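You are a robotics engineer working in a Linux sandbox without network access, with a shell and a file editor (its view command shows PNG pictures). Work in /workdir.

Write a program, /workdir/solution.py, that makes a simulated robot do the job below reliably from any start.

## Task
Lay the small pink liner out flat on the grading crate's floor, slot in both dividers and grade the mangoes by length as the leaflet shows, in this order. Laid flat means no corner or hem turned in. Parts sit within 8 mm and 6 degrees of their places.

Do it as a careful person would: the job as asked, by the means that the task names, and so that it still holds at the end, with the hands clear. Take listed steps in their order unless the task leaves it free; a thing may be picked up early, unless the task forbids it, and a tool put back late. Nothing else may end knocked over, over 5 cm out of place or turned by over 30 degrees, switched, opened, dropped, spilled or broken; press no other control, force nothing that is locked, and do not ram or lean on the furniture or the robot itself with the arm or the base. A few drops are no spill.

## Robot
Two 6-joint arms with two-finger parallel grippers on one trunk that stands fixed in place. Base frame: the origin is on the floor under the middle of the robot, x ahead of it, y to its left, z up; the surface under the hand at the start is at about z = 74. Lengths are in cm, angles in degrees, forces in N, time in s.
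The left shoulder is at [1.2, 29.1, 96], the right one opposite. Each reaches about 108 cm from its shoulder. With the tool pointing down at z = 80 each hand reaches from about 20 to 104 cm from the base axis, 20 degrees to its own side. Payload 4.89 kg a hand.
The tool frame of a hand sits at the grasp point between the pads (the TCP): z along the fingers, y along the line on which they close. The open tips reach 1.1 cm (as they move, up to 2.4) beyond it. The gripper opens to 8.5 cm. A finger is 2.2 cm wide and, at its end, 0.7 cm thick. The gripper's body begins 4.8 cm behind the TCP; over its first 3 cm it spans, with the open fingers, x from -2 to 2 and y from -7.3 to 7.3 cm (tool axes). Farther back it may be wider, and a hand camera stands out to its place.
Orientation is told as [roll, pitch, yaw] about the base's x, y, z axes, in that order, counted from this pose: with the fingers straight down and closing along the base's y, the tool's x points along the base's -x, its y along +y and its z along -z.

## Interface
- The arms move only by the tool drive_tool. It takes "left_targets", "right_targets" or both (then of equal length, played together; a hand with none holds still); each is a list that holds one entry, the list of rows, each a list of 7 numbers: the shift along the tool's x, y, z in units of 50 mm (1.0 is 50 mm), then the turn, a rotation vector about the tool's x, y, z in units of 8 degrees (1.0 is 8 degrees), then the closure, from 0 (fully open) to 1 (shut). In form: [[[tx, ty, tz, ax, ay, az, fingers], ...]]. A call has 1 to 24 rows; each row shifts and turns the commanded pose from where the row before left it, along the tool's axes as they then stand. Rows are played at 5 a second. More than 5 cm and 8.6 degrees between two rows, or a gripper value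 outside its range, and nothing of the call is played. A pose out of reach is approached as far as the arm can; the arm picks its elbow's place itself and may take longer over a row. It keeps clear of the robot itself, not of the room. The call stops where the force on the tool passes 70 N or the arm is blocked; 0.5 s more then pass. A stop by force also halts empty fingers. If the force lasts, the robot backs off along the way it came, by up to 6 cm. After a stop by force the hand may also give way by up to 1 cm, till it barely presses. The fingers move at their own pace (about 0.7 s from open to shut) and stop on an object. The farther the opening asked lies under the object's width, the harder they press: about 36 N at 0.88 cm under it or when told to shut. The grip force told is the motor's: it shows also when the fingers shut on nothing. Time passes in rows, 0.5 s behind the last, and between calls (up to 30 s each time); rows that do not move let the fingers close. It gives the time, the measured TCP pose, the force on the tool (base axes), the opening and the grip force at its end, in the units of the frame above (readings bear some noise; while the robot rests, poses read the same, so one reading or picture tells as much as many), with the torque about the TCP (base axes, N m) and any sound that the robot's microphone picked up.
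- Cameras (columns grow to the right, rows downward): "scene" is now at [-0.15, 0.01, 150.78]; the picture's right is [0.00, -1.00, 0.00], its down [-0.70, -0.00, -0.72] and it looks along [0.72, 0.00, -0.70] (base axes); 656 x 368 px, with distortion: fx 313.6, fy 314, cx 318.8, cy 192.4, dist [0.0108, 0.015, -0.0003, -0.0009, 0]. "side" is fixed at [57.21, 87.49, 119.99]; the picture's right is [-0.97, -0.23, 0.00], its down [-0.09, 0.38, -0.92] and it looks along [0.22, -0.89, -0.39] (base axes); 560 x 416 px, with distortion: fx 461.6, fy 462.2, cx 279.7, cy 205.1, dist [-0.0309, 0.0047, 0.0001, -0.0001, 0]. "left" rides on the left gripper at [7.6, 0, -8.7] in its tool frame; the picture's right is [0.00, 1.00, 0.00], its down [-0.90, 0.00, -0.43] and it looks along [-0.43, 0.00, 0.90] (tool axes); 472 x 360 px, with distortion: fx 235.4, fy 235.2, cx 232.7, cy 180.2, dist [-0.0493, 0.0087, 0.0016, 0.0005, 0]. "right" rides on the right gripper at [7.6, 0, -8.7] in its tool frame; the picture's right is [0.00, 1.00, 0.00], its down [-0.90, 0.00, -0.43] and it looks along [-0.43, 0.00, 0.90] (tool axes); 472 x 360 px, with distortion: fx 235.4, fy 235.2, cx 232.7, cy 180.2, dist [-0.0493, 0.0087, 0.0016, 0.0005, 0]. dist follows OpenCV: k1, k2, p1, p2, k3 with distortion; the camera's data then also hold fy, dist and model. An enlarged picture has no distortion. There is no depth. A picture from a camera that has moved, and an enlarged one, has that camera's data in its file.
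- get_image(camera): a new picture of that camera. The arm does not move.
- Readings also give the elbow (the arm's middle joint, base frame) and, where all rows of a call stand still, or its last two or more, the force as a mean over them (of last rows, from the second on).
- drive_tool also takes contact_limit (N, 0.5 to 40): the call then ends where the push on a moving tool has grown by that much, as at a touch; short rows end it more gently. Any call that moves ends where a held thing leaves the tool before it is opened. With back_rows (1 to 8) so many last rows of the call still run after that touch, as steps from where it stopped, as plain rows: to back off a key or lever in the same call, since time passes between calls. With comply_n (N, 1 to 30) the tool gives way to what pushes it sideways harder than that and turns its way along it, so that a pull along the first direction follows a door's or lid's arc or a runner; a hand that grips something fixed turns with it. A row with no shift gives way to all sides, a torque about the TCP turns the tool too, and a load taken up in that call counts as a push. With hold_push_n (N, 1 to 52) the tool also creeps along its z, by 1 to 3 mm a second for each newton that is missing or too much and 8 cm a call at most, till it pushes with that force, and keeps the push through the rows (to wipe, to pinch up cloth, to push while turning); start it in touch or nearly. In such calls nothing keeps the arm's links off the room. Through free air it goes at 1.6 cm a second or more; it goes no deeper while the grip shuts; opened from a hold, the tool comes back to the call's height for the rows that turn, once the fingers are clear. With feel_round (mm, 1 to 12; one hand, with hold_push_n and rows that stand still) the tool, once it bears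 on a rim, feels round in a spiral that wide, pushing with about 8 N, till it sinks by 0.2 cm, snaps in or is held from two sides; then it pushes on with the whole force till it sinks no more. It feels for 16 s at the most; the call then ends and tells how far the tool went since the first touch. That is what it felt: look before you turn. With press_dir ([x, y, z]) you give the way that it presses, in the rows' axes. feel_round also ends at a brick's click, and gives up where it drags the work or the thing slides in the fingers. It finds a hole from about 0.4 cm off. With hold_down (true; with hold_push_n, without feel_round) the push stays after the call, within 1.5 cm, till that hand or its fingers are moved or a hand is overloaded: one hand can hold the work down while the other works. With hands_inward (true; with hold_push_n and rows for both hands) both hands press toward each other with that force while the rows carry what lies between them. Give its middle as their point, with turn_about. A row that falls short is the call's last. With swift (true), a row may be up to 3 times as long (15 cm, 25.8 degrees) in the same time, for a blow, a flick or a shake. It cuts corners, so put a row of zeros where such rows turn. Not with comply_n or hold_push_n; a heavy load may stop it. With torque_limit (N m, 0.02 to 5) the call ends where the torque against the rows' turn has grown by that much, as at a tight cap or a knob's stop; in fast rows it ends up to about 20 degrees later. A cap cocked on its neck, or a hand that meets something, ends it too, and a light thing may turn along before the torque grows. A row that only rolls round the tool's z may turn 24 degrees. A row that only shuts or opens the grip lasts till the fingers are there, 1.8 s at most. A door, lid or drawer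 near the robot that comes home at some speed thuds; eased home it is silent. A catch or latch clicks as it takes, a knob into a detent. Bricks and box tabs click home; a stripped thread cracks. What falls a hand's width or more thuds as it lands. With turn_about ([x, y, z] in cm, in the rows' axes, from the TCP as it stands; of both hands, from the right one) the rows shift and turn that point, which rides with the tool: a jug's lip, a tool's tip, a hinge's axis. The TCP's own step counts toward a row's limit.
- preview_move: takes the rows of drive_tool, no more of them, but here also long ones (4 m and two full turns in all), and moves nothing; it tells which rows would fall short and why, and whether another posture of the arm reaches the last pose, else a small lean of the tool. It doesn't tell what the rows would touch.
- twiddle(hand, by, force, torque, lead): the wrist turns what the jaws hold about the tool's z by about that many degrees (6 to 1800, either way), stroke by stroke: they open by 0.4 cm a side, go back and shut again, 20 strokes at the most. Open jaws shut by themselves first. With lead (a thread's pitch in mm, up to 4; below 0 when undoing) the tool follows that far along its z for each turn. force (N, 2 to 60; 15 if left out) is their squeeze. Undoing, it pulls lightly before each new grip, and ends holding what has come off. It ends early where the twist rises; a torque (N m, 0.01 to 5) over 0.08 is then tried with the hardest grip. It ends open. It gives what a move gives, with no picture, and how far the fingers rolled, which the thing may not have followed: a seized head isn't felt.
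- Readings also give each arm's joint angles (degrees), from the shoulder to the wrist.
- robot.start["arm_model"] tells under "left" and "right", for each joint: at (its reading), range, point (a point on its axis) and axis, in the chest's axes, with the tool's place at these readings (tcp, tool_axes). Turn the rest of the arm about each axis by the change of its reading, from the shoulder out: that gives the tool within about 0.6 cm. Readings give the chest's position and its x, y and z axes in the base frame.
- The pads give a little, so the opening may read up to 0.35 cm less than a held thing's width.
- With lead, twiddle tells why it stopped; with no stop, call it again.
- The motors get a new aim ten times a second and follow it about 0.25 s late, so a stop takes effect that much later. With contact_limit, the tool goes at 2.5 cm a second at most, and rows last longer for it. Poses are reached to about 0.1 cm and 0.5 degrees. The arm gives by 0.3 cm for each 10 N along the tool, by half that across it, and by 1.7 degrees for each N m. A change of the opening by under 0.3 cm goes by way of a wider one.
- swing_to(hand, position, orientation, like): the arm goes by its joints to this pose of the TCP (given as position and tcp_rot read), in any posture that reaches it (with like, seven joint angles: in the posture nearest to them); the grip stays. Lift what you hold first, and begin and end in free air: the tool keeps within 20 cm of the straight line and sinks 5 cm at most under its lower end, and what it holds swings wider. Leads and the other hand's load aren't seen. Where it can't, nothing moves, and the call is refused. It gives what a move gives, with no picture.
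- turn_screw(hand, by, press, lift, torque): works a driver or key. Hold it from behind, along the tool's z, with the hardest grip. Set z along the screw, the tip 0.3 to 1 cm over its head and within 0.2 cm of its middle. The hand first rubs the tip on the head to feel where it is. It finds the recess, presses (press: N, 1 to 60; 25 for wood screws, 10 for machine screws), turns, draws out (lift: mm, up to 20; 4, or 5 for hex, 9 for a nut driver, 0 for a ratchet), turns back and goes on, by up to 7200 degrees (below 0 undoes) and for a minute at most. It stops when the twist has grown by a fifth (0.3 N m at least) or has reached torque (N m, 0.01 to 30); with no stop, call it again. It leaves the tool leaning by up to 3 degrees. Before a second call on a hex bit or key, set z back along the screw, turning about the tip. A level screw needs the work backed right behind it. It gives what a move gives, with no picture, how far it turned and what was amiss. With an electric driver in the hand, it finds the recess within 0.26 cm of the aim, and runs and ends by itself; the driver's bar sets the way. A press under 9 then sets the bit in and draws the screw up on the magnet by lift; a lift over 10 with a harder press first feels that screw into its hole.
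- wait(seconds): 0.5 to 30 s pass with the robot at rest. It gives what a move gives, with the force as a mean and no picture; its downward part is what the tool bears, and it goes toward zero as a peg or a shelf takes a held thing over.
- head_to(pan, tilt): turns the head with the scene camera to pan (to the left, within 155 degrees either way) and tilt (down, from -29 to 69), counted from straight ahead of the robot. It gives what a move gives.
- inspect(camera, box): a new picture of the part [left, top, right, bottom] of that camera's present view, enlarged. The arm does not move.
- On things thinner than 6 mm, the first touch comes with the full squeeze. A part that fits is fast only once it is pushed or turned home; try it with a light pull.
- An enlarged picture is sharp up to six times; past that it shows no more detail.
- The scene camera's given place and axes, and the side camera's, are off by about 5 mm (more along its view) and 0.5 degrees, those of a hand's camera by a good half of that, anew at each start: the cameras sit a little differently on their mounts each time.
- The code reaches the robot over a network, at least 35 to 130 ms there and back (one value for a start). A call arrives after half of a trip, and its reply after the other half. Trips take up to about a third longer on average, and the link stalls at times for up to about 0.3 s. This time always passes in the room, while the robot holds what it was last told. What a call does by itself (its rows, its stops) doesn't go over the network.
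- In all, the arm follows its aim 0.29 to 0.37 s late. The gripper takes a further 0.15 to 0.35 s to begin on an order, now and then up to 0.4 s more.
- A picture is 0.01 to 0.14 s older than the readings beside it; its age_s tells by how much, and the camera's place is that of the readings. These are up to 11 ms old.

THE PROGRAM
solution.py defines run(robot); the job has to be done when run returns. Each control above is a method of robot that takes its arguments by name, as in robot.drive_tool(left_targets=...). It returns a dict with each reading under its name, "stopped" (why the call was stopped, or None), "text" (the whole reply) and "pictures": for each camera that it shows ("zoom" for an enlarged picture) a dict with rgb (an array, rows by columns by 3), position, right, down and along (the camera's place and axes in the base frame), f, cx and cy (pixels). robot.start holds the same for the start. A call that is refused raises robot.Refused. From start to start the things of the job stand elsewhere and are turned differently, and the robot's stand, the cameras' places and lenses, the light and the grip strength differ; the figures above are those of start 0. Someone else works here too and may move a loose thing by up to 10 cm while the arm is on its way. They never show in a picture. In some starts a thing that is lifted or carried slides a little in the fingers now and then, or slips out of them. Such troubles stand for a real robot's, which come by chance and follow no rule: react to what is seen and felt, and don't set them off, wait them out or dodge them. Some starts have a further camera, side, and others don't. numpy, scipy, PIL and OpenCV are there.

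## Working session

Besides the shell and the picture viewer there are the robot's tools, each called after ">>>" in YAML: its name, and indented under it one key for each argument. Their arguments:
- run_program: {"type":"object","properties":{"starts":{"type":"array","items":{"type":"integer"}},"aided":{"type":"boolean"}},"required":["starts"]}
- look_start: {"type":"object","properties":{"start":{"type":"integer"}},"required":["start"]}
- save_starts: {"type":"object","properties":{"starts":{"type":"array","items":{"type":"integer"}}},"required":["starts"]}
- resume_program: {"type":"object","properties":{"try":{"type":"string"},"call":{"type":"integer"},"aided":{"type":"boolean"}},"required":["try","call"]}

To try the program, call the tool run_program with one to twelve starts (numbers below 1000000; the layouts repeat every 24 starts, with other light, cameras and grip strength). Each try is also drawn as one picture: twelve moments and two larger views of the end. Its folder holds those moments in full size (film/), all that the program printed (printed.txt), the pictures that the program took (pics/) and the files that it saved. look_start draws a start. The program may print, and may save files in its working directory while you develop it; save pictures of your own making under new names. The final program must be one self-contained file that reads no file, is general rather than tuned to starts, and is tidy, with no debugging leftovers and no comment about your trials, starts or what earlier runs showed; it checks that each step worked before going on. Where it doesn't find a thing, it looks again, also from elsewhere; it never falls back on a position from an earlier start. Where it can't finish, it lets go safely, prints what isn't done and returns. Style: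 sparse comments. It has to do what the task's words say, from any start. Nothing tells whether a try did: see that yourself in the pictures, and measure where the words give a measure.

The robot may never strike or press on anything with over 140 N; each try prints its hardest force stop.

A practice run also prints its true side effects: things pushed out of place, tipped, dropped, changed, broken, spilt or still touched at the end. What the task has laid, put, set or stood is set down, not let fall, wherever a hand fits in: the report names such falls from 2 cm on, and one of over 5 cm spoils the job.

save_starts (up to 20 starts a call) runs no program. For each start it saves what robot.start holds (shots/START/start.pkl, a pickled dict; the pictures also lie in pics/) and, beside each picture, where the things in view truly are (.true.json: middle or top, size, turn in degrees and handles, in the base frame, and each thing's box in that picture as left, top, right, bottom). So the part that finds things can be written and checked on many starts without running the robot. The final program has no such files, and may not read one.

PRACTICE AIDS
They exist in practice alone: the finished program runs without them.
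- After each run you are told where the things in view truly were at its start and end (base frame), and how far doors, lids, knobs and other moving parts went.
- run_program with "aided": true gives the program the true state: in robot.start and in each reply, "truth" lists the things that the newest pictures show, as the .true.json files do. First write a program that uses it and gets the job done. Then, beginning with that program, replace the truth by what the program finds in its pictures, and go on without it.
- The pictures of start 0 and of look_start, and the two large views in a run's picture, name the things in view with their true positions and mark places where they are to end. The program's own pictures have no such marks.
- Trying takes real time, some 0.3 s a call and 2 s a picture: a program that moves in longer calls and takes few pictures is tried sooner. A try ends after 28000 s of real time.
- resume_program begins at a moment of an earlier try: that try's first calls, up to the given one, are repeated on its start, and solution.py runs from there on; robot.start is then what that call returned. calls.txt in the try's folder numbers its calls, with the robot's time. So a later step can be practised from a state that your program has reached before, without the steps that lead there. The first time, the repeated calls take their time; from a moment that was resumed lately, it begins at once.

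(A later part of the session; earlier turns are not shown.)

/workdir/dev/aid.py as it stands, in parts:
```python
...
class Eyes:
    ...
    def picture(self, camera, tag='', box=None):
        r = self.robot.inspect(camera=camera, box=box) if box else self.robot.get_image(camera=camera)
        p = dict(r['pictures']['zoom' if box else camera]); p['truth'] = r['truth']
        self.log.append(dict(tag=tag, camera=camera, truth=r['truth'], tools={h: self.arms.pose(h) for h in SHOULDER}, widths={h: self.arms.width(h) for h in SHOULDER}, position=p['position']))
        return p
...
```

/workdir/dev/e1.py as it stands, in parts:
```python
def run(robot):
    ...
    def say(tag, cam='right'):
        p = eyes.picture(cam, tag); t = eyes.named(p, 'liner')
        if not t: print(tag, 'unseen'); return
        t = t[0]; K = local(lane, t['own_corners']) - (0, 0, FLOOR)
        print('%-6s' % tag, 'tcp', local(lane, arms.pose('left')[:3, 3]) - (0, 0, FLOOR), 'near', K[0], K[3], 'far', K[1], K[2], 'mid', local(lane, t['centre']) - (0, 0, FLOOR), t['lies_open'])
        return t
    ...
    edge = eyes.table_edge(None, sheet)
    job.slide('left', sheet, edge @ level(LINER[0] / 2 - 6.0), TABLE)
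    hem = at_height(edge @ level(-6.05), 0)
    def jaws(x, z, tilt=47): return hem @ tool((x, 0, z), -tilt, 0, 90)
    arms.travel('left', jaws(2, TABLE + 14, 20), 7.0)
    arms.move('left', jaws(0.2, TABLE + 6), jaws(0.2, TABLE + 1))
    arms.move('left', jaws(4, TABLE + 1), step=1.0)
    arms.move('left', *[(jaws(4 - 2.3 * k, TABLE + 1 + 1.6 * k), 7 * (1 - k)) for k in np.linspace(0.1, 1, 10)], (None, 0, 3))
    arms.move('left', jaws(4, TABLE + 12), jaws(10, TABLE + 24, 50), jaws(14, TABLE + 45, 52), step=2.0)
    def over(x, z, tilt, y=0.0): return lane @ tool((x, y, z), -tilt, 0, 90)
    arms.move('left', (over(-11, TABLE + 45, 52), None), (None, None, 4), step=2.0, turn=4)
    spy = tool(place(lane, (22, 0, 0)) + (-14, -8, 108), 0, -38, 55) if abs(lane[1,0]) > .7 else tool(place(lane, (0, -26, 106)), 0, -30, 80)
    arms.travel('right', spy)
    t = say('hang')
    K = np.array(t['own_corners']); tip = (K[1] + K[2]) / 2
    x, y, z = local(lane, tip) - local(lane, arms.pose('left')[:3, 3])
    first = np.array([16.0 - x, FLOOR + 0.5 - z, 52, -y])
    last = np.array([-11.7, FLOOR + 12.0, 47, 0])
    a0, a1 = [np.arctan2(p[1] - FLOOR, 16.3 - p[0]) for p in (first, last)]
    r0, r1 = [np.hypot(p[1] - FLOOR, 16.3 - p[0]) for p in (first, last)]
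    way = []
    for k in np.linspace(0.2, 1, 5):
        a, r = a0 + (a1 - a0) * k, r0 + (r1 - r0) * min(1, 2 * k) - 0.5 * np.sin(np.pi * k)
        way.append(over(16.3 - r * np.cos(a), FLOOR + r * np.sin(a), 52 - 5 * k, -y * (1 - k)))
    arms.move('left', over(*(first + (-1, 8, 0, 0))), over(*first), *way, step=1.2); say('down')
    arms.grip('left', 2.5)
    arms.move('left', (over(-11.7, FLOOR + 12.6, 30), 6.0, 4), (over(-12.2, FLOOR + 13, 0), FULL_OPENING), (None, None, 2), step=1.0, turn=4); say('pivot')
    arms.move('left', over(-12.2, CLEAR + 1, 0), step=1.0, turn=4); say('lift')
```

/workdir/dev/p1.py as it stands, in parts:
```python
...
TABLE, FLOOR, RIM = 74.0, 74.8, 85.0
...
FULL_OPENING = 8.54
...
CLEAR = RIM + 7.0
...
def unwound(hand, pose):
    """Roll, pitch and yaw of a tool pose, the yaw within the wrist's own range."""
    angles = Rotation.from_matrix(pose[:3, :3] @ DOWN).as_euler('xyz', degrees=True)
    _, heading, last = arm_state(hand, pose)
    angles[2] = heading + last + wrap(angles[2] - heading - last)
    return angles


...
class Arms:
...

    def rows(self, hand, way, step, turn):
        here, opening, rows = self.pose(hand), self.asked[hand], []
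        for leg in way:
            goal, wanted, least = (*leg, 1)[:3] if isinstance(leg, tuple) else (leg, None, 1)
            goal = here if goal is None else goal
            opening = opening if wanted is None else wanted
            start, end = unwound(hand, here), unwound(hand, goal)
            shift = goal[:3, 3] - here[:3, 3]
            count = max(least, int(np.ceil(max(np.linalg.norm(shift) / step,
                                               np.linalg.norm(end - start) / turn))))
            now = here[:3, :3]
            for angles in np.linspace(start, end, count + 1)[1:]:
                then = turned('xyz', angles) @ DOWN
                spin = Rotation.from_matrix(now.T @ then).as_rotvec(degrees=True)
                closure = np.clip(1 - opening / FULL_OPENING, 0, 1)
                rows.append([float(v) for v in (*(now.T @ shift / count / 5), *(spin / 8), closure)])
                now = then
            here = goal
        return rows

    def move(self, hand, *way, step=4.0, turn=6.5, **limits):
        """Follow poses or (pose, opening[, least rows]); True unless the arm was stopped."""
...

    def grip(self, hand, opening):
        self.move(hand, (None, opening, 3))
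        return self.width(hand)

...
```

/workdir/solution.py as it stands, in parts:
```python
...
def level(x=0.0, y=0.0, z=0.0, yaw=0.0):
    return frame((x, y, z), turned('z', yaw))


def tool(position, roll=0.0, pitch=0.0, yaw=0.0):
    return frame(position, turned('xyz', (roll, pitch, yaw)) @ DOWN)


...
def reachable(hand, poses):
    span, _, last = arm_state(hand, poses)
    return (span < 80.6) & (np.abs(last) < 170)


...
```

>>> run_program:
  starts: [0,16,13,7,6,9]
  aided: true

```text
start 0: the program ran to its end; ended at 60 s after 24 calls; force stops 0; side effects: none; picture: runs/020_start0/film.png
truly, at the start (base frame, cm): small pink liner middle [80.0, 40.5, 74.1], its own corners [[63.9, 29.5, 74.0], [96.8, 30.7, 74.0], [96.1, 51.5, 74.0], [63.1, 50.4, 74.0]], 100% lying open; grading crate's floor top [79.0, -3.0, 74.8], turned -90.0 degrees; crate divider middle [88.2, 25.7, 79.1], turned -6.0 degrees; crate divider middle [87.8, 22.1, 79.1], turned -6.0 degrees; long netted mango middle [69.4, -30.0, 76.5], turned 7.0 degrees; long netted mango middle [96.4, -39.7, 76.5], turned 174.0 degrees; long netted mango middle [80.7, -50.7, 76.5], turned -21.0 degrees; medium netted mango middle [84.3, -30.4, 76.3], turned -176.0 degrees; medium netted mango middle [68.1, -39.0, 76.3], turned -3.0 degrees; medium netted mango middle [98.2, -51.1, 76.3], turned 7.0 degrees; short netted mango middle [105.5, -20.4, 76.1], turned 14.0 degrees; short netted mango middle [80.2, -39.7, 76.1], turned 180.0 degrees; short netted mango middle [65.8, -50.4, 76.1], turned 164.0 degrees; grading crate middle [79.0, -3.0, 79.5], turned -90.0 degrees
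truly, at the end (base frame, cm): small pink liner middle [79.4, -3.5, 75.4], its own corners [[68.3, 12.3, 74.8], [70.3, -20.6, 74.9], [90.8, -19.2, 76.3], [88.1, 13.6, 75.6]], 100% lying open; grading crate's floor top [79.0, -3.0, 74.8], turned -90.0 degrees; crate divider middle [88.2, 25.7, 79.1], turned -6.0 degrees; crate divider middle [87.8, 22.1, 79.1], turned -6.0 degrees; long netted mango middle [69.4, -30.0, 76.5], turned 7.0 degrees; long netted mango middle [96.4, -39.7, 76.5], turned 174.0 degrees; long netted mango middle [80.7, -50.7, 76.5], turned -21.0 degrees; medium netted mango middle [84.3, -30.4, 76.3], turned -176.0 degrees; medium netted mango middle [68.1, -39.0, 76.3], turned -3.0 degrees; medium netted mango middle [98.2, -51.1, 76.3], turned 7.0 degrees; short netted mango middle [105.5, -20.4, 76.1], turned 14.0 degrees; short netted mango middle [80.2, -39.7, 76.1], turned 180.0 degrees; short netted mango middle [65.8, -50.4, 76.1], turned 164.0 degrees; grading crate middle [79.0, -3.0, 79.5], turned -90.0 degrees; divider holder middle [88.0, 23.9, 75.1], turned -6.0 degrees; grading leaflet middle [112.8, 6.5, 87.3], turned -89.0 degrees
hang   tcp [-11.1   0.2  44.1] near [ -9.9 -10.   46.1] [-13.3   9.5  43.7] far [14.3 -8.6 24. ] [10.2 11.1 20.7] mid [ 0.9  0.7 34.3] 0.72
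down   tcp [-11.7   0.2  12. ] near [-12.8 -10.    9.9] [-15.3   7.2   7.1] far [17.6 -8.3  0. ] [15.9 12.   0.4] mid [2.  0.4 5. ] 0.84
pivot  tcp [-12.1  -0.   13. ] near [-15.3 -10.7   0. ] [-16.6   9.1   0.8] far [17.6 -8.7  0.1] [16.2 11.8  1.5] mid [0.5 0.4 0.6] 1.0
lift   tcp [-12.2  -0.1  18.2] near [-15.3 -10.7   0. ] [-16.6   9.1   0.8] far [17.6 -8.7  0.1] [16.2 11.8  1.5] mid [0.5 0.4 0.6] 1.0

start 16: the program ran to its end; ended at 57 s after 24 calls; force stops 0; side effects: none; picture: runs/020_start16/film.png
truly, at the start (base frame, cm): small pink liner middle [80.0, 40.5, 74.1], its own corners [[63.9, 29.5, 74.0], [96.8, 30.7, 74.0], [96.1, 51.5, 74.0], [63.1, 50.4, 74.0]], 100% lying open; grading crate's floor top [80.1, -4.1, 74.8], turned -179.0 degrees; crate divider middle [76.3, 18.9, 79.1], turned 9.0 degrees; crate divider middle [76.8, 15.3, 79.1], turned 9.0 degrees; long netted mango middle [69.2, -27.8, 76.5], turned 24.0 degrees; long netted mango middle [96.2, -39.5, 76.5], turned 176.0 degrees; long netted mango middle [80.3, -47.8, 76.5], turned -3.0 degrees; medium netted mango middle [83.6, -28.6, 76.3], turned 173.0 degrees; medium netted mango middle [67.9, -38.3, 76.3], turned -3.0 degrees; medium netted mango middle [98.0, -51.4, 76.3], turned 8.0 degrees; short netted mango middle [102.2, -28.0, 76.1], turned -33.0 degrees; short netted mango middle [80.1, -38.0, 76.1], turned 178.0 degrees; short netted mango middle [65.1, -49.0, 76.1], turned 175.0 degrees; divider holder middle [76.5, 17.1, 75.1], turned 9.0 degrees; grading crate middle [80.1, -4.1, 79.5], turned -179.0 degrees
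truly, at the end (base frame, cm): small pink liner middle [80.9, -4.1, 75.0], its own corners [[64.2, -14.1, 74.8], [97.2, -14.9, 74.8], [97.6, 6.0, 74.8], [64.6, 6.6, 74.8]], 100% lying open; grading crate's floor top [80.1, -4.1, 74.8], turned -179.0 degrees; crate divider middle [76.3, 18.9, 79.1], turned 9.0 degrees; crate divider middle [76.8, 15.3, 79.1], turned 9.0 degrees; long netted mango middle [69.2, -27.8, 76.5], turned 24.0 degrees; long netted mango middle [96.2, -39.5, 76.5], turned 176.0 degrees; long netted mango middle [80.3, -47.8, 76.5], turned -3.0 degrees; medium netted mango middle [83.6, -28.6, 76.3], turned 173.0 degrees; medium netted mango middle [67.9, -38.3, 76.3], turned -3.0 degrees; medium netted mango middle [98.0, -51.4, 76.3], turned 8.0 degrees; short netted mango middle [102.2, -28.0, 76.1], turned -33.0 degrees; short netted mango middle [80.1, -38.0, 76.1], turned 178.0 degrees; short netted mango middle [65.1, -49.0, 76.1], turned 175.0 degrees; grading crate middle [80.1, -4.1, 79.5], turned -179.0 degrees; divider holder middle [76.5, 17.1, 75.1], turned 9.0 degrees
hang   tcp [-10.9  -0.1  44.1] near [-13.2 -10.   44.9] [-11.6  10.5  46. ] far [  8.7 -11.2  21. ] [10.2  9.6 21.2] mid [-0.9 -0.3 33.8] 0.69
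down   tcp [-11.7   0.1  12.1] near [-15.8  -8.5   9.1] [-13.5  10.7  12.7] far [ 15.4 -11.1   0. ] [16.8  9.8  0. ] mid [0.9 0.1 5.3] 0.91
pivot  tcp [-12.3  -0.2  12.9] near [-16.1  -9.7   0. ] [-15.3  11.    0. ] far [ 16.9 -11.1   0. ] [17.7  9.8  0. ] mid [ 0.8 -0.   0.2] 1.0
lift   tcp [-12.3   0.1  18.2] near [-16.1  -9.7   0. ] [-15.3  11.    0. ] far [ 16.9 -11.1   0. ] [17.7  9.8  0. ] mid [ 0.8 -0.   0.2] 1.0

start 13: the program ran to its end; ended at 58 s after 24 calls; force stops 0; side effects: none; picture: runs/020_start13/film.png
truly, at the start (base frame, cm): small pink liner middle [80.0, 30.5, 74.1], its own corners [[63.9, 19.5, 74.0], [96.9, 20.7, 74.0], [96.1, 41.5, 74.0], [63.1, 40.4, 74.0]], 100% lying open; grading crate's floor top [80.1, -18.0, 74.8], turned -5.0 degrees; crate divider middle [86.7, 12.2, 79.1], turned -11.0 degrees; crate divider middle [86.0, 8.7, 79.1], turned -11.0 degrees; long netted mango middle [69.2, -39.8, 76.5], turned 3.0 degrees; long netted mango middle [95.0, -48.9, 76.5], turned -177.0 degrees; long netted mango middle [80.0, -58.9, 76.5], turned 3.0 degrees; medium netted mango middle [83.6, -39.7, 76.3], turned 180.0 degrees; medium netted mango middle [67.0, -47.7, 76.3], turned 3.0 degrees; medium netted mango middle [94.5, -59.4, 76.3], turned 25.0 degrees; short netted mango middle [102.2, -40.1, 76.1], turned -7.0 degrees; short netted mango middle [82.2, -48.0, 76.1], turned -164.0 degrees; short netted mango middle [66.4, -57.1, 76.1], turned 170.0 degrees; grading crate middle [80.1, -18.0, 79.5], turned -5.0 degrees; divider holder middle [86.4, 10.4, 75.1], turned -11.0 degrees
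truly, at the end (base frame, cm): small pink liner middle [80.5, -18.4, 75.0], its own corners [[62.9, -26.9, 74.8], [95.7, -30.7, 74.8], [98.1, -9.9, 74.8], [65.3, -6.2, 75.6]], 100% lying open; grading crate's floor top [80.1, -18.0, 74.8], turned -5.0 degrees; crate divider middle [86.7, 12.2, 79.1], turned -11.0 degrees; crate divider middle [86.0, 8.7, 79.1], turned -11.0 degrees; long netted mango middle [69.2, -39.8, 76.5], turned 3.0 degrees; long netted mango middle [95.0, -48.9, 76.5], turned -177.0 degrees; long netted mango middle [80.0, -58.9, 76.5], turned 3.0 degrees; medium netted mango middle [83.6, -39.7, 76.3], turned 180.0 degrees; medium netted mango middle [67.0, -47.7, 76.3], turned 3.0 degrees; medium netted mango middle [94.5, -59.4, 76.3], turned 25.0 degrees; short netted mango middle [102.2, -40.1, 76.1], turned -7.0 degrees; short netted mango middle [82.2, -48.0, 76.1], turned -164.0 degrees; short netted mango middle [66.4, -57.1, 76.1], turned 170.0 degrees; grading crate middle [80.1, -18.0, 79.5], turned -5.0 degrees; divider holder middle [86.4, 10.4, 75.1], turned -11.0 degrees
hang   tcp [-11.    0.1  44.4] near [-13.3 -10.1  44.6] [-7.9  7.8 50.1] far [ 5.3 -7.6 17.4] [12.3 11.  24.3] mid [-1.4  0.8 33.8] 0.55
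down   tcp [-11.5  -0.   11.9] near [-16.1  -4.1   5.5] [-13.3  10.4  12.5] far [ 15.3 -11.1   0. ] [17.1  9.7  0. ] mid [1.1 0.3 4.7] 0.85
pivot  tcp [-12.2  -0.1  13. ] near [-16.4 -10.4   0. ] [-15.8  10.5   0.8] far [ 16.6 -11.3   0. ] [17.2  9.6  0. ] mid [ 0.4 -0.4  0.2] 1.0
lift   tcp [-12.2  -0.   18.1] near [-16.4 -10.4   0. ] [-15.8  10.5   0.8] far [ 16.6 -11.3   0. ] [17.2  9.6  0. ] mid [ 0.4 -0.4  0.2] 1.0

start 7: the program ran to its end; ended at 59 s after 25 calls; force stops 0; side effects: none; picture: runs/020_start7/film.png
truly, at the start (base frame, cm): small pink liner middle [80.0, 30.5, 74.1], its own corners [[63.9, 19.5, 74.0], [96.9, 20.7, 74.0], [96.1, 41.5, 74.0], [63.1, 40.4, 74.0]], 100% lying open; grading crate's floor top [79.0, -13.0, 74.8], turned -90.0 degrees; crate divider middle [90.6, 16.1, 79.1], turned 3.0 degrees; crate divider middle [90.8, 12.5, 79.1], turned 3.0 degrees; long netted mango middle [70.9, -38.4, 76.5], turned 3.0 degrees; long netted mango middle [93.1, -48.4, 76.5], turned -179.0 degrees; long netted mango middle [81.1, -60.0, 76.5], turned 4.0 degrees; medium netted mango middle [85.0, -39.7, 76.3], turned 178.0 degrees; medium netted mango middle [68.2, -48.0, 76.3], turned -6.0 degrees; medium netted mango middle [101.9, -59.4, 76.3], turned -3.0 degrees; short netted mango middle [99.6, -36.1, 76.1], turned 2.0 degrees; short netted mango middle [79.6, -49.3, 76.1], turned -180.0 degrees; short netted mango middle [65.5, -57.0, 76.1], turned 178.0 degrees; grading crate middle [79.0, -13.0, 79.5], turned -90.0 degrees; divider holder middle [90.7, 14.3, 75.1], turned 3.0 degrees
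truly, at the end (base frame, cm): small pink liner middle [78.8, -13.1, 75.0], its own corners [[69.2, 3.9, 74.8], [67.6, -29.1, 74.8], [88.5, -30.0, 74.9], [89.8, 3.0, 74.8]], 100% lying open; grading crate's floor top [79.0, -12.9, 74.8], turned -90.0 degrees; crate divider middle [90.6, 16.1, 79.1], turned 3.0 degrees; crate divider middle [90.8, 12.5, 79.1], turned 3.0 degrees; long netted mango middle [70.9, -38.4, 76.5], turned 3.0 degrees; long netted mango middle [93.1, -48.4, 76.5], turned -179.0 degrees; long netted mango middle [81.1, -60.0, 76.5], turned 4.0 degrees; medium netted mango middle [85.0, -39.7, 76.3], turned 178.0 degrees; medium netted mango middle [68.2, -48.0, 76.3], turned -6.0 degrees; medium netted mango middle [101.9, -59.4, 76.3], turned -3.0 degrees; short netted mango middle [99.6, -36.1, 76.1], turned 2.0 degrees; short netted mango middle [79.6, -49.3, 76.1], turned -180.0 degrees; short netted mango middle [65.5, -57.0, 76.1], turned 178.0 degrees; grading crate middle [79.0, -12.9, 79.5], turned -90.0 degrees; divider holder middle [90.7, 14.3, 75.1], turned 3.0 degrees; grading leaflet middle [116.6, -13.8, 87.3], turned -88.0 degrees
hang   tcp [-11.   -0.   44.2] near [-14.9  -9.5  42.8] [-9.2  8.8 49.1] far [ 4.6 -6.6 16.4] [12.8 10.8 24.5] mid [-1.6  0.8 33.2] 0.57
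down   tcp [-11.8   0.2  11.8] near [-17.   -7.1   7.4] [-13.3  10.5  13. ] far [ 14.4 -11.5   0. ] [16.8  9.3  0. ] mid [0.4 0.2 4.8] 0.88
pivot  tcp [-12.1   0.   13.1] near [-16.9  -9.8   0. ] [-16.   10.8   0. ] far [ 16.1 -11.4   0. ] [17.   9.5  0.1] mid [ 0.1 -0.2  0.2] 1.0
lift   tcp [-12.3  -0.   18.1] near [-16.9  -9.8   0. ] [-16.   10.8   0. ] far [ 16.1 -11.4   0. ] [17.   9.5  0.1] mid [ 0.1 -0.2  0.2] 1.0

start 6: the program ran to its end; ended at 62 s after 25 calls; force stops 0; side effects: none; picture: runs/020_start6/film.png
truly, at the start (base frame, cm): small pink liner middle [85.0, 35.5, 74.1], its own corners [[68.9, 24.5, 74.0], [101.9, 25.6, 74.0], [101.1, 46.5, 74.0], [68.2, 45.4, 74.0]], 100% lying open; grading crate's floor top [84.0, -8.0, 74.8], turned -90.0 degrees; crate divider middle [86.9, 21.8, 79.1], turned -6.0 degrees; crate divider middle [86.5, 18.2, 79.1], turned -6.0 degrees; long netted mango middle [74.2, -34.4, 76.5], turned 3.0 degrees; long netted mango middle [98.9, -43.9, 76.5], turned -176.0 degrees; long netted mango middle [85.4, -55.4, 76.5], turned 0.0 degrees; medium netted mango middle [89.5, -34.3, 76.3], turned 175.0 degrees; medium netted mango middle [74.1, -44.3, 76.3], turned -3.0 degrees; medium netted mango middle [102.0, -54.8, 76.3], turned -10.0 degrees; short netted mango middle [108.6, -28.1, 76.1], turned -21.0 degrees; short netted mango middle [86.4, -42.6, 76.1], turned -174.0 degrees; short netted mango middle [70.9, -54.2, 76.1], turned 170.0 degrees; grading crate middle [84.0, -8.0, 79.5], turned -90.0 degrees
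truly, at the end (base frame, cm): small pink liner middle [83.7, -7.7, 75.5], its own corners [[75.5, 9.7, 75.2], [72.1, -23.2, 74.8], [93.0, -24.8, 74.9], [94.3, 8.2, 74.8]], 99% lying open; grading crate's floor top [84.0, -8.0, 74.8], turned -90.0 degrees; crate divider middle [86.9, 21.8, 79.1], turned -6.0 degrees; crate divider middle [86.5, 18.2, 79.1], turned -6.0 degrees; long netted mango middle [74.2, -34.4, 76.5], turned 3.0 degrees; long netted mango middle [98.9, -43.9, 76.5], turned -176.0 degrees; long netted mango middle [85.4, -55.4, 76.5], turned 0.0 degrees; medium netted mango middle [89.5, -34.3, 76.3], turned 175.0 degrees; medium netted mango middle [74.1, -44.3, 76.3], turned -3.0 degrees; medium netted mango middle [102.0, -54.8, 76.3], turned -10.0 degrees; short netted mango middle [108.6, -28.1, 76.1], turned -21.0 degrees; short netted mango middle [86.4, -42.6, 76.1], turned -174.0 degrees; short netted mango middle [70.9, -54.2, 76.1], turned 170.0 degrees; grading crate middle [84.0, -8.0, 79.5], turned -90.0 degrees; divider holder middle [86.7, 20.0, 75.1], turned -6.0 degrees; grading leaflet middle [119.5, 5.0, 87.3], turned -93.0 degrees
hang   tcp [-11.1  -0.1  44.1] near [-14.7  -9.8  43. ] [-9.6  8.9 48.8] far [ 4.5 -6.6 16.3] [12.7 10.8 24.5] mid [-1.6  0.8 33.2] 0.56
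down   tcp [-11.5   0.2  12. ] near [-18.   -0.1   6.1] [-13.6   9.7   9.7] far [ 10.4 -12.    3.2] [17.4  6.6  0. ] mid [0.3 0.6 5.1] 0.7
pivot  tcp [-12.2  -0.1  13. ] near [-17.7  -8.5   0.4] [-16.2  10.3   0. ] far [ 15.2 -11.9   0. ] [16.8  9.   0.1] mid [-0.3 -0.3  0.7] 0.99
lift   tcp [-12.1   0.1  18.1] near [-17.7  -8.5   0.4] [-16.2  10.3   0. ] far [ 15.2 -11.9   0. ] [16.8  9.   0.1] mid [-0.3 -0.3  0.7] 0.99

start 9: the program ran to its end; ended at 61 s after 25 calls; force stops 0; side effects: none; picture: runs/020_start9/film.png
truly, at the start (base frame, cm): small pink liner middle [85.0, 40.5, 74.1], its own corners [[68.9, 29.5, 74.0], [101.9, 30.6, 74.0], [101.1, 51.5, 74.0], [68.2, 50.4, 74.0]], 100% lying open; grading crate's floor top [84.0, -3.0, 74.8], turned -90.0 degrees; crate divider middle [88.6, 26.7, 79.1], turned 7.0 degrees; crate divider middle [89.1, 23.1, 79.1], turned 7.0 degrees; long netted mango middle [74.8, -29.4, 76.5], turned -13.0 degrees; long netted mango middle [98.0, -39.0, 76.5], turned -176.0 degrees; long netted mango middle [85.8, -50.3, 76.5], turned 3.0 degrees; medium netted mango middle [88.9, -29.8, 76.3], turned 175.0 degrees; medium netted mango middle [73.7, -38.8, 76.3], turned 0.0 degrees; medium netted mango middle [105.9, -48.8, 76.3], turned -24.0 degrees; short netted mango middle [104.6, -30.8, 76.1], turned -6.0 degrees; short netted mango middle [85.0, -38.8, 76.1], turned -176.0 degrees; short netted mango middle [72.2, -50.3, 76.1], turned -178.0 degrees; grading crate middle [84.0, -3.0, 79.5], turned -90.0 degrees
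truly, at the end (base frame, cm): small pink liner middle [84.0, -3.9, 75.1], its own corners [[74.1, 13.0, 74.8], [73.0, -20.0, 74.8], [94.0, -20.6, 74.8], [94.8, 12.3, 75.5]], 100% lying open; grading crate's floor top [84.0, -3.0, 74.8], turned -90.0 degrees; crate divider middle [88.6, 26.7, 79.1], turned 7.0 degrees; crate divider middle [89.1, 23.1, 79.1], turned 7.0 degrees; long netted mango middle [74.8, -29.4, 76.5], turned -13.0 degrees; long netted mango middle [98.0, -39.0, 76.5], turned -176.0 degrees; long netted mango middle [85.8, -50.3, 76.5], turned 3.0 degrees; medium netted mango middle [88.9, -29.8, 76.3], turned 175.0 degrees; medium netted mango middle [73.7, -38.8, 76.3], turned 0.0 degrees; medium netted mango middle [105.9, -48.8, 76.3], turned -24.0 degrees; short netted mango middle [104.6, -30.8, 76.1], turned -6.0 degrees; short netted mango middle [85.0, -38.8, 76.1], turned -176.0 degrees; short netted mango middle [72.2, -50.3, 76.1], turned -178.0 degrees; grading crate middle [84.0, -3.0, 79.5], turned -90.0 degrees; divider holder middle [88.9, 24.9, 75.1], turned 7.0 degrees; grading leaflet middle [117.7, -2.7, 87.3], turned -84.0 degrees
hang   tcp [-11.    0.   44.1] near [-13.7  -9.9  43.7] [-7.9  7.9 50. ] far [ 4.8 -6.7 16.6] [12.7 11.  24.4] mid [-1.4  0.9 33.4] 0.54
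down   tcp [-11.5  -0.1  12.1] near [-16.3  -5.4   6.2] [-13.4  10.4  12.7] far [ 15.2 -11.    0. ] [17.   9.9  0. ] mid [1.  0.3 4.9] 0.86
pivot  tcp [-12.2   0.   13. ] near [-16.   -9.9   0. ] [-15.3  10.8   0.7] far [ 17. -11.   0.] [17.6 10.   0. ] mid [ 0.9 -0.   0.3] 1.0
lift   tcp [-12.3   0.1  18. ] near [-16.   -9.9   0. ] [-15.3  10.8   0.7] far [ 17. -11.   0.] [17.6 10.   0. ] mid [ 0.9 -0.   0.3] 1.0
```

```bash
cd /workdir; cat > /tmp/r.py <<'E'
import sys; sys.path.insert(0,'/workdir')
from solution import *
for c in [(79,-3,-90),(84,-3,-90),(79,-13,-90),(84,-8,-90),(80.1,-18,-5),(80.1,-4.1,1)]:
    lane=level(c[0],c[1],0,c[2]); out=[]
    for z in (105,113):
      for tilt in (20,30,40,52,60,70):
        xs=[x for x in np.arange(-15,20) if reachable('left',lane@tool((x,0,z),-tilt,0,90))]
        out.append(max(xs) if xs else None)
    print(c,out)
E
python3 /tmp/r.py | sed 's/np.int64//g'
```

```text
(79, -3, -90) [(8), (13), (18), (19), (19), (19), (0), (6), (12), (19), (19), (19)]
(84, -3, -90) [(-2), (4), (9), (15), (18), (19), (-14), (-6), (2), (9), (13), (16)]
(79, -13, -90) [(-2), (3), (8), (13), (15), (16), (-10), (-4), (2), (9), (12), (13)]
(84, -8, -90) [(-7), (-1), (4), (10), (13), (14), None, (-11), (-3), (4), (8), (11)]
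(80.1, -18, -5) [(-4), (1), (4), (8), (9), (10), (-8), (-3), (1), (5), (7), (8)]
(80.1, -4.1, 1) [(6), (11), (14), (18), (19), (19), (2), (7), (11), (15), (17), (18)]
```

```bash
cd /workdir; python3 - <<'E'
s=open('dev/e1.py').read()
s=s.replace("jaws(10, TABLE + 24, 50), jaws(14, TABLE + 45, 52)","jaws(10, TABLE + 24, 40), jaws(16, TABLE + 44, 35)")
s=s.replace("over(-11, TABLE + 45, 52)","over(-11, TABLE + 44, 37)")
s=s.replace("    t = say('hang')\n","    t = say('hang'); eyes.picture('left', 'hang')\n")
s=s.replace("FLOOR + 0.5 - z, 52, -y","FLOOR + 0.5 - z, 37, -y").replace("[-11.7, FLOOR + 12.0, 47, 0]","[-11.5, FLOOR + 12.6, 55, 0]").replace("52 - 5 * k","37 + 18 * min(1, 1.5 * k)")
s=s.replace("first + (-1, 8, 0, 0)","first + (-3, 7, 0, 0)").replace("FLOOR + 12.6, 30","FLOOR + 12.8, 30")
s=s.replace("arms.grip('left', 2.5)","arms.move('left', (over(-11.5, FLOOR + 12.8, 48), 2.5, 3))")
s=s.replace("; say('pivot')","")
open('dev/e1.py','w').write(s)
E
cat dev/p1.py dev/aid.py /tmp/p3n.py dev/e1.py > solution.py; python3 -c "import solution"
```

```text
(no output)
```

>>> run_program:
  starts: [0,16,13,7,6,9]
  aided: true

```text
start 0: the program ran to its end; ended at 65 s after 25 calls; force stops 0; side effects: none; picture: runs/021_start0/film.png
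truly, at the start (base frame, cm): small pink liner middle [80.0, 40.5, 74.1], its own corners [[63.9, 29.5, 74.0], [96.8, 30.7, 74.0], [96.1, 51.5, 74.0], [63.1, 50.4, 74.0]], 100% lying open; grading crate's floor top [79.0, -3.0, 74.8], turned -90.0 degrees; crate divider middle [88.2, 25.7, 79.1], turned -6.0 degrees; crate divider middle [87.8, 22.1, 79.1], turned -6.0 degrees; long netted mango middle [69.4, -30.0, 76.5], turned 7.0 degrees; long netted mango middle [96.4, -39.7, 76.5], turned 174.0 degrees; long netted mango middle [80.7, -50.7, 76.5], turned -21.0 degrees; medium netted mango middle [84.3, -30.4, 76.3], turned -176.0 degrees; medium netted mango middle [68.1, -39.0, 76.3], turned -3.0 degrees; medium netted mango middle [98.2, -51.1, 76.3], turned 7.0 degrees; short netted mango middle [105.5, -20.4, 76.1], turned 14.0 degrees; short netted mango middle [80.2, -39.7, 76.1], turned 180.0 degrees; short netted mango middle [65.8, -50.4, 76.1], turned 164.0 degrees; grading crate middle [79.0, -3.0, 79.5], turned -90.0 degrees
truly, at the end (base frame, cm): small pink liner middle [78.6, -3.4, 74.9], its own corners [[68.4, 13.2, 74.8], [68.1, -19.8, 74.8], [89.0, -20.0, 74.8], [89.2, 13.0, 74.8]], 100% lying open; grading crate's floor top [79.0, -3.0, 74.8], turned -90.0 degrees; crate divider middle [88.2, 25.7, 79.1], turned -6.0 degrees; crate divider middle [87.8, 22.1, 79.1], turned -6.0 degrees; long netted mango middle [69.4, -30.0, 76.5], turned 7.0 degrees; long netted mango middle [96.4, -39.7, 76.5], turned 174.0 degrees; long netted mango middle [80.7, -50.7, 76.5], turned -21.0 degrees; medium netted mango middle [84.3, -30.4, 76.3], turned -176.0 degrees; medium netted mango middle [68.1, -39.0, 76.3], turned -3.0 degrees; medium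 netted mango middle [98.2, -51.1, 76.3], turned 7.0 degrees; short netted mango middle [105.5, -20.4, 76.1], turned 14.0 degrees; short netted mango middle [80.2, -39.7, 76.1], turned 180.0 degrees; short netted mango middle [65.8, -50.4, 76.1], turned 164.0 degrees; grading crate middle [79.0, -3.0, 79.5], turned -90.0 degrees; divider holder middle [88.0, 23.9, 75.1], turned -6.0 degrees; grading leaflet middle [112.8, 6.5, 87.3], turned -89.0 degrees
hang   tcp [-11.1   0.   43.2] near [-12.2 -10.3  44.9] [-11.6  10.4  44.8] far [ -7.7 -10.9  12.6] [-8.   9.9 12.3] mid [-8.7 -0.3 28.9] 0.16
down   tcp [-11.4   0.1  12.5] near [-15.3  -8.3   8.4] [-13.6  10.2  11.9] far [ 16.2 -10.8   0. ] [17.1 10.1  0. ] mid [1.5 0.1 5.5] 0.89
lift   tcp [-12.2   0.1  18.2] near [-16.2 -10.6   0. ] [-16.   10.2   0. ] far [ 16.8 -10.9   0. ] [17. 10.  0.] mid [ 0.4 -0.4  0.1] 1.0

start 16: the program ran to its end; ended at 57 s after 24 calls; force stops 0; side effects: none; picture: runs/021_start16/film.png
truly, at the start (base frame, cm): small pink liner middle [80.0, 40.5, 74.1], its own corners [[63.9, 29.5, 74.0], [96.8, 30.7, 74.0], [96.1, 51.5, 74.0], [63.1, 50.4, 74.0]], 100% lying open; grading crate's floor top [80.1, -4.1, 74.8], turned -179.0 degrees; crate divider middle [76.3, 18.9, 79.1], turned 9.0 degrees; crate divider middle [76.8, 15.3, 79.1], turned 9.0 degrees; long netted mango middle [69.2, -27.8, 76.5], turned 24.0 degrees; long netted mango middle [96.2, -39.5, 76.5], turned 176.0 degrees; long netted mango middle [80.3, -47.8, 76.5], turned -3.0 degrees; medium netted mango middle [83.6, -28.6, 76.3], turned 173.0 degrees; medium netted mango middle [67.9, -38.3, 76.3], turned -3.0 degrees; medium netted mango middle [98.0, -51.4, 76.3], turned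 8.0 degrees; short netted mango middle [102.2, -28.0, 76.1], turned -33.0 degrees; short netted mango middle [80.1, -38.0, 76.1], turned 178.0 degrees; short netted mango middle [65.1, -49.0, 76.1], turned 175.0 degrees; divider holder middle [76.5, 17.1, 75.1], turned 9.0 degrees; grading crate middle [80.1, -4.1, 79.5], turned -179.0 degrees
truly, at the end (base frame, cm): small pink liner middle [80.1, -4.0, 74.9], its own corners [[64.2, -15.2, 74.8], [97.1, -13.7, 74.8], [96.1, 7.2, 74.8], [63.1, 5.6, 74.8]], 100% lying open; grading crate's floor top [80.1, -4.1, 74.8], turned -179.0 degrees; crate divider middle [76.3, 18.9, 79.1], turned 9.0 degrees; crate divider middle [76.8, 15.3, 79.1], turned 9.0 degrees; long netted mango middle [69.2, -27.8, 76.5], turned 24.0 degrees; long netted mango middle [96.2, -39.5, 76.5], turned 176.0 degrees; long netted mango middle [80.3, -47.8, 76.5], turned -3.0 degrees; medium netted mango middle [83.6, -28.6, 76.3], turned 173.0 degrees; medium netted mango middle [67.9, -38.3, 76.3], turned -3.0 degrees; medium netted mango middle [98.0, -51.4, 76.3], turned 8.0 degrees; short netted mango middle [102.2, -28.0, 76.1], turned -33.0 degrees; short netted mango middle [80.1, -38.0, 76.1], turned 178.0 degrees; short netted mango middle [65.1, -49.0, 76.1], turned 175.0 degrees; grading crate middle [80.1, -4.1, 79.5], turned -179.0 degrees; divider holder middle [76.5, 17.1, 75.1], turned 9.0 degrees
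hang   tcp [-11.1  -0.1  43. ] near [-15.   -9.6  42.9] [-9.1  9.6 46.7] far [-2.3 -7.3 12.5] [ 5.5 11.3 17.2] mid [-4.8  0.8 30. ] 0.4
down   tcp [-11.5   0.4  12.7] near [-15.1  -8.4   9.2] [-14.4  10.5  11.1] far [16.2 -9.8  0. ] [16.5 11.1  0. ] mid [1.2 0.7 5.5] 0.91
lift   tcp [-12.2   0.   18.2] near [-16.1 -10.8   0. ] [-16.8  10.    0. ] far [16.8 -9.9  0. ] [16.2 11.   0. ] mid [0.  0.1 0.1] 1.0

start 13: the program ran to its end; ended at 58 s after 24 calls; force stops 0; side effects: none; picture: runs/021_start13/film.png
truly, at the start (base frame, cm): small pink liner middle [80.0, 30.5, 74.1], its own corners [[63.9, 19.5, 74.0], [96.9, 20.7, 74.0], [96.1, 41.5, 74.0], [63.1, 40.4, 74.0]], 100% lying open; grading crate's floor top [80.1, -18.0, 74.8], turned -5.0 degrees; crate divider middle [86.7, 12.2, 79.1], turned -11.0 degrees; crate divider middle [86.0, 8.7, 79.1], turned -11.0 degrees; long netted mango middle [69.2, -39.8, 76.5], turned 3.0 degrees; long netted mango middle [95.0, -48.9, 76.5], turned -177.0 degrees; long netted mango middle [80.0, -58.9, 76.5], turned 3.0 degrees; medium netted mango middle [83.6, -39.7, 76.3], turned 180.0 degrees; medium netted mango middle [67.0, -47.7, 76.3], turned 3.0 degrees; medium netted mango middle [94.5, -59.4, 76.3], turned 25.0 degrees; short netted mango middle [102.2, -40.1, 76.1], turned -7.0 degrees; short netted mango middle [82.2, -48.0, 76.1], turned -164.0 degrees; short netted mango middle [66.4, -57.1, 76.1], turned 170.0 degrees; grading crate middle [80.1, -18.0, 79.5], turned -5.0 degrees; divider holder middle [86.4, 10.4, 75.1], turned -11.0 degrees
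truly, at the end (base frame, cm): small pink liner middle [79.6, -17.4, 75.0], its own corners [[62.8, -27.4, 74.8], [95.8, -28.3, 74.8], [96.4, -7.4, 74.8], [63.4, -6.6, 75.0]], 100% lying open; grading crate's floor top [80.1, -18.0, 74.8], turned -5.0 degrees; crate divider middle [86.7, 12.2, 79.1], turned -11.0 degrees; crate divider middle [86.0, 8.7, 79.1], turned -11.0 degrees; long netted mango middle [69.2, -39.8, 76.5], turned 3.0 degrees; long netted mango middle [95.0, -48.9, 76.5], turned -177.0 degrees; long netted mango middle [80.0, -58.9, 76.5], turned 3.0 degrees; medium netted mango middle [83.6, -39.7, 76.3], turned 180.0 degrees; medium netted mango middle [67.0, -47.7, 76.3], turned 3.0 degrees; medium netted mango middle [94.5, -59.4, 76.3], turned 25.0 degrees; short netted mango middle [102.2, -40.1, 76.1], turned -7.0 degrees; short netted mango middle [82.2, -48.0, 76.1], turned -164.0 degrees; short netted mango middle [66.4, -57.1, 76.1], turned 170.0 degrees; grading crate middle [80.1, -18.0, 79.5], turned -5.0 degrees; divider holder middle [86.4, 10.4, 75.1], turned -11.0 degrees
hang   tcp [-11.2  -0.   43.5] near [-12.6 -10.2  44.7] [-10.6  10.2  46.6] far [-2.5 -8.6 13.6] [-0.1 12.  15.4] mid [-5.7  0.7 30.3] 0.34
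down   tcp [-14.5   0.1  22.7] near [-15.6 -10.2  24.1] [-15.6  10.4  24.9] far [ 6.5 -9.5  0. ] [ 5.8 11.5  0. ] mid [-4.7  0.5 12.1] 0.69
lift   tcp [-12.2  -0.   18.1] near [-16.4 -10.9   0. ] [-17.6   9.9   0.2] far [16.5 -8.9  0. ] [15.3 12.   0. ] mid [-0.6  0.6  0.2] 1.0

start 7: the program ran to its end; ended at 58 s after 25 calls; force stops 0; side effects: none; picture: runs/021_start7/film.png
truly, at the start (base frame, cm): small pink liner middle [80.0, 30.5, 74.1], its own corners [[63.9, 19.5, 74.0], [96.9, 20.7, 74.0], [96.1, 41.5, 74.0], [63.1, 40.4, 74.0]], 100% lying open; grading crate's floor top [79.0, -13.0, 74.8], turned -90.0 degrees; crate divider middle [90.6, 16.1, 79.1], turned 3.0 degrees; crate divider middle [90.8, 12.5, 79.1], turned 3.0 degrees; long netted mango middle [70.9, -38.4, 76.5], turned 3.0 degrees; long netted mango middle [93.1, -48.4, 76.5], turned -179.0 degrees; long netted mango middle [81.1, -60.0, 76.5], turned 4.0 degrees; medium netted mango middle [85.0, -39.7, 76.3], turned 178.0 degrees; medium netted mango middle [68.2, -48.0, 76.3], turned -6.0 degrees; medium netted mango middle [101.9, -59.4, 76.3], turned -3.0 degrees; short netted mango middle [99.6, -36.1, 76.1], turned 2.0 degrees; short netted mango middle [79.6, -49.3, 76.1], turned -180.0 degrees; short netted mango middle [65.5, -57.0, 76.1], turned 178.0 degrees; grading crate middle [79.0, -13.0, 79.5], turned -90.0 degrees; divider holder middle [90.7, 14.3, 75.1], turned 3.0 degrees
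truly, at the end (base frame, cm): small pink liner middle [79.0, -13.4, 75.3], its own corners [[67.8, 2.3, 74.8], [70.0, -30.6, 75.0], [90.7, -28.9, 74.8], [87.5, 3.9, 75.5]], 100% lying open; grading crate's floor top [79.0, -13.0, 74.8], turned -90.0 degrees; crate divider middle [90.6, 16.1, 79.1], turned 3.0 degrees; crate divider middle [90.8, 12.5, 79.1], turned 3.0 degrees; long netted mango middle [70.9, -38.4, 76.5], turned 3.0 degrees; long netted mango middle [93.1, -48.4, 76.5], turned -179.0 degrees; long netted mango middle [81.1, -60.0, 76.5], turned 4.0 degrees; medium netted mango middle [85.0, -39.7, 76.3], turned 178.0 degrees; medium netted mango middle [68.2, -48.0, 76.3], turned -6.0 degrees; medium netted mango middle [101.9, -59.4, 76.3], turned -3.0 degrees; short netted mango middle [99.6, -36.1, 76.1], turned 2.0 degrees; short netted mango middle [79.6, -49.3, 76.1], turned -180.0 degrees; short netted mango middle [65.5, -57.0, 76.1], turned 178.0 degrees; grading crate middle [79.0, -13.0, 79.5], turned -90.0 degrees; divider holder middle [90.7, 14.3, 75.1], turned 3.0 degrees; grading leaflet middle [116.6, -13.8, 87.3], turned -88.0 degrees
hang   tcp [-11.1   0.   43.2] near [-10.7 -10.   44.2] [-10.7  10.4  45.3] far [ 8.8 -8.3 17.6] [ 5.9 12.3 16.9] mid [-1.8  1.1 30.9] 0.59
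down   tcp [-11.6   0.   12.6] near [-11.8 -10.1  12.8] [-15.7   5.6   7.7] far [17.6 -7.8  0.1] [14.5 12.1  2.1] mid [1.7 0.4 5.1] 0.79
lift   tcp [-12.3  -0.1  18.1] near [-15.3 -11.2   0. ] [-16.9   8.5   0.7] far [17.6 -9.   0.2] [15.9 11.7  0. ] mid [ 0.4 -0.   0.5] 1.0

start 6: the program ran to its end; ended at 64 s after 27 calls; force stops 0; side effects: none; picture: runs/021_start6/film.png
truly, at the start (base frame, cm): small pink liner middle [85.0, 35.5, 74.1], its own corners [[68.9, 24.5, 74.0], [101.9, 25.6, 74.0], [101.1, 46.5, 74.0], [68.2, 45.4, 74.0]], 100% lying open; grading crate's floor top [84.0, -8.0, 74.8], turned -90.0 degrees; crate divider middle [86.9, 21.8, 79.1], turned -6.0 degrees; crate divider middle [86.5, 18.2, 79.1], turned -6.0 degrees; long netted mango middle [74.2, -34.4, 76.5], turned 3.0 degrees; long netted mango middle [98.9, -43.9, 76.5], turned -176.0 degrees; long netted mango middle [85.4, -55.4, 76.5], turned 0.0 degrees; medium netted mango middle [89.5, -34.3, 76.3], turned 175.0 degrees; medium netted mango middle [74.1, -44.3, 76.3], turned -3.0 degrees; medium netted mango middle [102.0, -54.8, 76.3], turned -10.0 degrees; short netted mango middle [108.6, -28.1, 76.1], turned -21.0 degrees; short netted mango middle [86.4, -42.6, 76.1], turned -174.0 degrees; short netted mango middle [70.9, -54.2, 76.1], turned 170.0 degrees; grading crate middle [84.0, -8.0, 79.5], turned -90.0 degrees
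truly, at the end (base frame, cm): small pink liner middle [83.6, -8.7, 74.9], its own corners [[73.0, 7.7, 74.8], [73.4, -25.3, 74.8], [94.3, -25.1, 74.8], [93.9, 7.9, 74.8]], 100% lying open; grading crate's floor top [84.0, -8.0, 74.8], turned -90.0 degrees; crate divider middle [86.9, 21.8, 79.1], turned -6.0 degrees; crate divider middle [86.5, 18.2, 79.1], turned -6.0 degrees; long netted mango middle [74.2, -34.4, 76.5], turned 3.0 degrees; long netted mango middle [98.9, -43.9, 76.5], turned -176.0 degrees; long netted mango middle [85.4, -55.4, 76.5], turned 0.0 degrees; medium netted mango middle [89.5, -34.3, 76.3], turned 175.0 degrees; medium netted mango middle [74.1, -44.3, 76.3], turned -3.0 degrees; medium netted mango middle [102.0, -54.8, 76.3], turned -10.0 degrees; short netted mango middle [108.6, -28.1, 76.1], turned -21.0 degrees; short netted mango middle [86.4, -42.6, 76.1], turned -174.0 degrees; short netted mango middle [70.9, -54.2, 76.1], turned 170.0 degrees; grading crate middle [84.0, -8.0, 79.5], turned -90.0 degrees; divider holder middle [86.7, 20.0, 75.1], turned -6.0 degrees; grading leaflet middle [119.5, 5.0, 87.3], turned -93.0 degrees
hang   tcp [-11.    0.1  43.4] near [-12.5 -10.2  45. ] [-11.5  10.6  45.2] far [ -7.9 -10.5  12.8] [-7.9 10.3 12.7] mid [-8.7  0.  29.2] 0.16
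down   tcp [-30.2  -0.4  22.4] near [-32.5 -10.5  22.8] [-31.8  10.   23.4] far [ -8.7 -11.    0. ] [-8.6 10.   0. ] mid [-20.   -0.4  11.9] 0.72
lift   tcp [-12.2  -0.1  18.1] near [-15.7 -11.    0. ] [-15.9   9.9   0. ] far [ 17.3 -10.6   0. ] [17.1 10.3  0. ] mid [ 0.7 -0.4  0.1] 1.0

start 9: the program ran to its end; ended at 61 s after 25 calls; force stops 0; side effects: none; picture: runs/021_start9/film.png
truly, at the start (base frame, cm): small pink liner middle [85.0, 40.5, 74.1], its own corners [[68.9, 29.5, 74.0], [101.9, 30.6, 74.0], [101.1, 51.5, 74.0], [68.2, 50.4, 74.0]], 100% lying open; grading crate's floor top [84.0, -3.0, 74.8], turned -90.0 degrees; crate divider middle [88.6, 26.7, 79.1], turned 7.0 degrees; crate divider middle [89.1, 23.1, 79.1], turned 7.0 degrees; long netted mango middle [74.8, -29.4, 76.5], turned -13.0 degrees; long netted mango middle [98.0, -39.0, 76.5], turned -176.0 degrees; long netted mango middle [85.8, -50.3, 76.5], turned 3.0 degrees; medium netted mango middle [88.9, -29.8, 76.3], turned 175.0 degrees; medium netted mango middle [73.7, -38.8, 76.3], turned 0.0 degrees; medium netted mango middle [105.9, -48.8, 76.3], turned -24.0 degrees; short netted mango middle [104.6, -30.8, 76.1], turned -6.0 degrees; short netted mango middle [85.0, -38.8, 76.1], turned -176.0 degrees; short netted mango middle [72.2, -50.3, 76.1], turned -178.0 degrees; grading crate middle [84.0, -3.0, 79.5], turned -90.0 degrees
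truly, at the end (base frame, cm): small pink liner middle [84.2, -3.0, 74.9], its own corners [[72.9, 12.9, 74.8], [74.6, -20.0, 74.8], [95.5, -18.9, 74.8], [93.7, 14.0, 74.8]], 100% lying open; grading crate's floor top [84.0, -3.0, 74.8], turned -90.0 degrees; crate divider middle [88.6, 26.7, 79.1], turned 7.0 degrees; crate divider middle [89.1, 23.1, 79.1], turned 7.0 degrees; long netted mango middle [74.8, -29.4, 76.5], turned -13.0 degrees; long netted mango middle [98.0, -39.0, 76.5], turned -176.0 degrees; long netted mango middle [85.8, -50.3, 76.5], turned 3.0 degrees; medium netted mango middle [88.9, -29.8, 76.3], turned 175.0 degrees; medium netted mango middle [73.7, -38.8, 76.3], turned 0.0 degrees; medium netted mango middle [105.9, -48.8, 76.3], turned -24.0 degrees; short netted mango middle [104.6, -30.8, 76.1], turned -6.0 degrees; short netted mango middle [85.0, -38.8, 76.1], turned -176.0 degrees; short netted mango middle [72.2, -50.3, 76.1], turned -178.0 degrees; grading crate middle [84.0, -3.0, 79.5], turned -90.0 degrees; divider holder middle [88.9, 24.9, 75.1], turned 7.0 degrees; grading leaflet middle [117.7, -2.7, 87.3], turned -84.0 degrees
hang   tcp [-11.1   0.1  43.3] near [-14.1  -9.7  43.5] [-10.2  10.2  46.6] far [-1.4 -7.2 13.2] [ 5.8 11.6 17.8] mid [-4.5  1.  30.5] 0.43
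down   tcp [-11.7   0.   12.6] near [-14.6  -9.7  10.5] [-14.1  10.5  13. ] far [16.3 -9.4  0. ] [16.1 11.6  0. ] mid [1.1 0.7 5.8] 0.93
lift   tcp [-12.3   0.1  18.1] near [-15.9 -11.1   0. ] [-17.    9.7   0. ] far [17.  -9.4  0. ] [15.9 11.5  0. ] mid [0.  0.2 0.1] 1.0
```

```bash
cd /workdir; python3 - <<'E'
s=open('dev/p1.py').read()
a=s.index("    def rows(self, hand, way, step, turn):"); b=s.index("    def grip(self, hand, opening):")
s=s[:a]+'''    def stations(self, hand, way, step, turn):
        here, opening, stations = self.pose(hand), self.asked[hand], []
        for leg in way:
            goal, wanted, least = (*leg, 1)[:3] if isinstance(leg, tuple) else (leg, None, 1)
            goal = here if goal is None else goal
            opening = opening if wanted is None else wanted
            start, end = (np.r_[pose[:3, 3], unwound(hand, pose)] for pose in (here, goal))
            count = max(least, np.linalg.norm((end - start)[:3]) / step, np.linalg.norm((end - start)[3:]) / turn)
            stations += [(tool(v[:3], *v[3:]), opening) for v in np.linspace(start, end, int(np.ceil(count)) + 1)[1:]]
            here = goal
        return stations

    def move(self, hand, *way, step=4.0, turn=6.5, **limits):
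        """Follow poses or (pose, opening[, least rows]); True unless the arm was stopped."""
        stations = self.stations(hand, way, step, turn)
        for first in range(0, len(stations), 24):
            here, rows = self.pose(hand), []
            for pose, opening in stations[first:first + 24]:
                change = np.linalg.inv(here) @ pose
                shift, spin = change[:3, 3], Rotation.from_matrix(change[:3, :3]).as_rotvec(degrees=True)
                if np.linalg.norm(shift) > 4.99 or np.linalg.norm(spin) > 8.5:
                    return False
                rows.append([float(v) for v in (*shift / 5, *spin / 8, np.clip(1 - opening / FULL_OPENING, 0, 1))])
                here = pose
            self.state = self.robot.drive_tool(**{hand + '_targets': [rows]}, **limits)
            self.asked[hand] = opening
            if self.state['stopped']:
                return False
        return True

'''+s[b:]
open('dev/p1.py','w').write(s)
s=open('dev/e1.py').read()
a=s.index("    arms.move('left', (over(-11, TABLE + 44, 37)")
s=s[:a]+'''    arms.move('left', (over(-9, TABLE + 44, 37, -1), None), (None, None, 3), step=2.0, turn=4)
    say('hang', 'left')
    way = [over(x, FLOOR + z, tilt, y) for x, z, tilt, y in ((-4, 35.5, 37, -1), (-0.5, 30.5, 37, -1), (-8, 28, 40, -1), (-14, 24, 44, -0.5), (-15, 19, 50, 0), (-11.5, 12.6, 55, 0))]
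    arms.move('left', *way, step=1.2); say('down', 'left')
    arms.move('left', (over(-11.5, FLOOR + 12.8, 48), 2.5, 3))
    arms.move('left', (over(-11.7, FLOOR + 12.8, 30), 6.0, 4), (over(-12.2, FLOOR + 13, 0), FULL_OPENING), (None, None, 2), over(-12.2, CLEAR + 1, 0), step=1.0, turn=4)
    print('top', say('lift', 'left')['top_z'])
'''
s=s.replace("'near', K[0], K[3]","'near', K[0], K[3]")
open('dev/e1.py','w').write(s)
E
cat dev/p1.py dev/aid.py /tmp/p3n.py dev/e1.py > solution.py; python3 -c "import solution"
```

```text
(no output)
```

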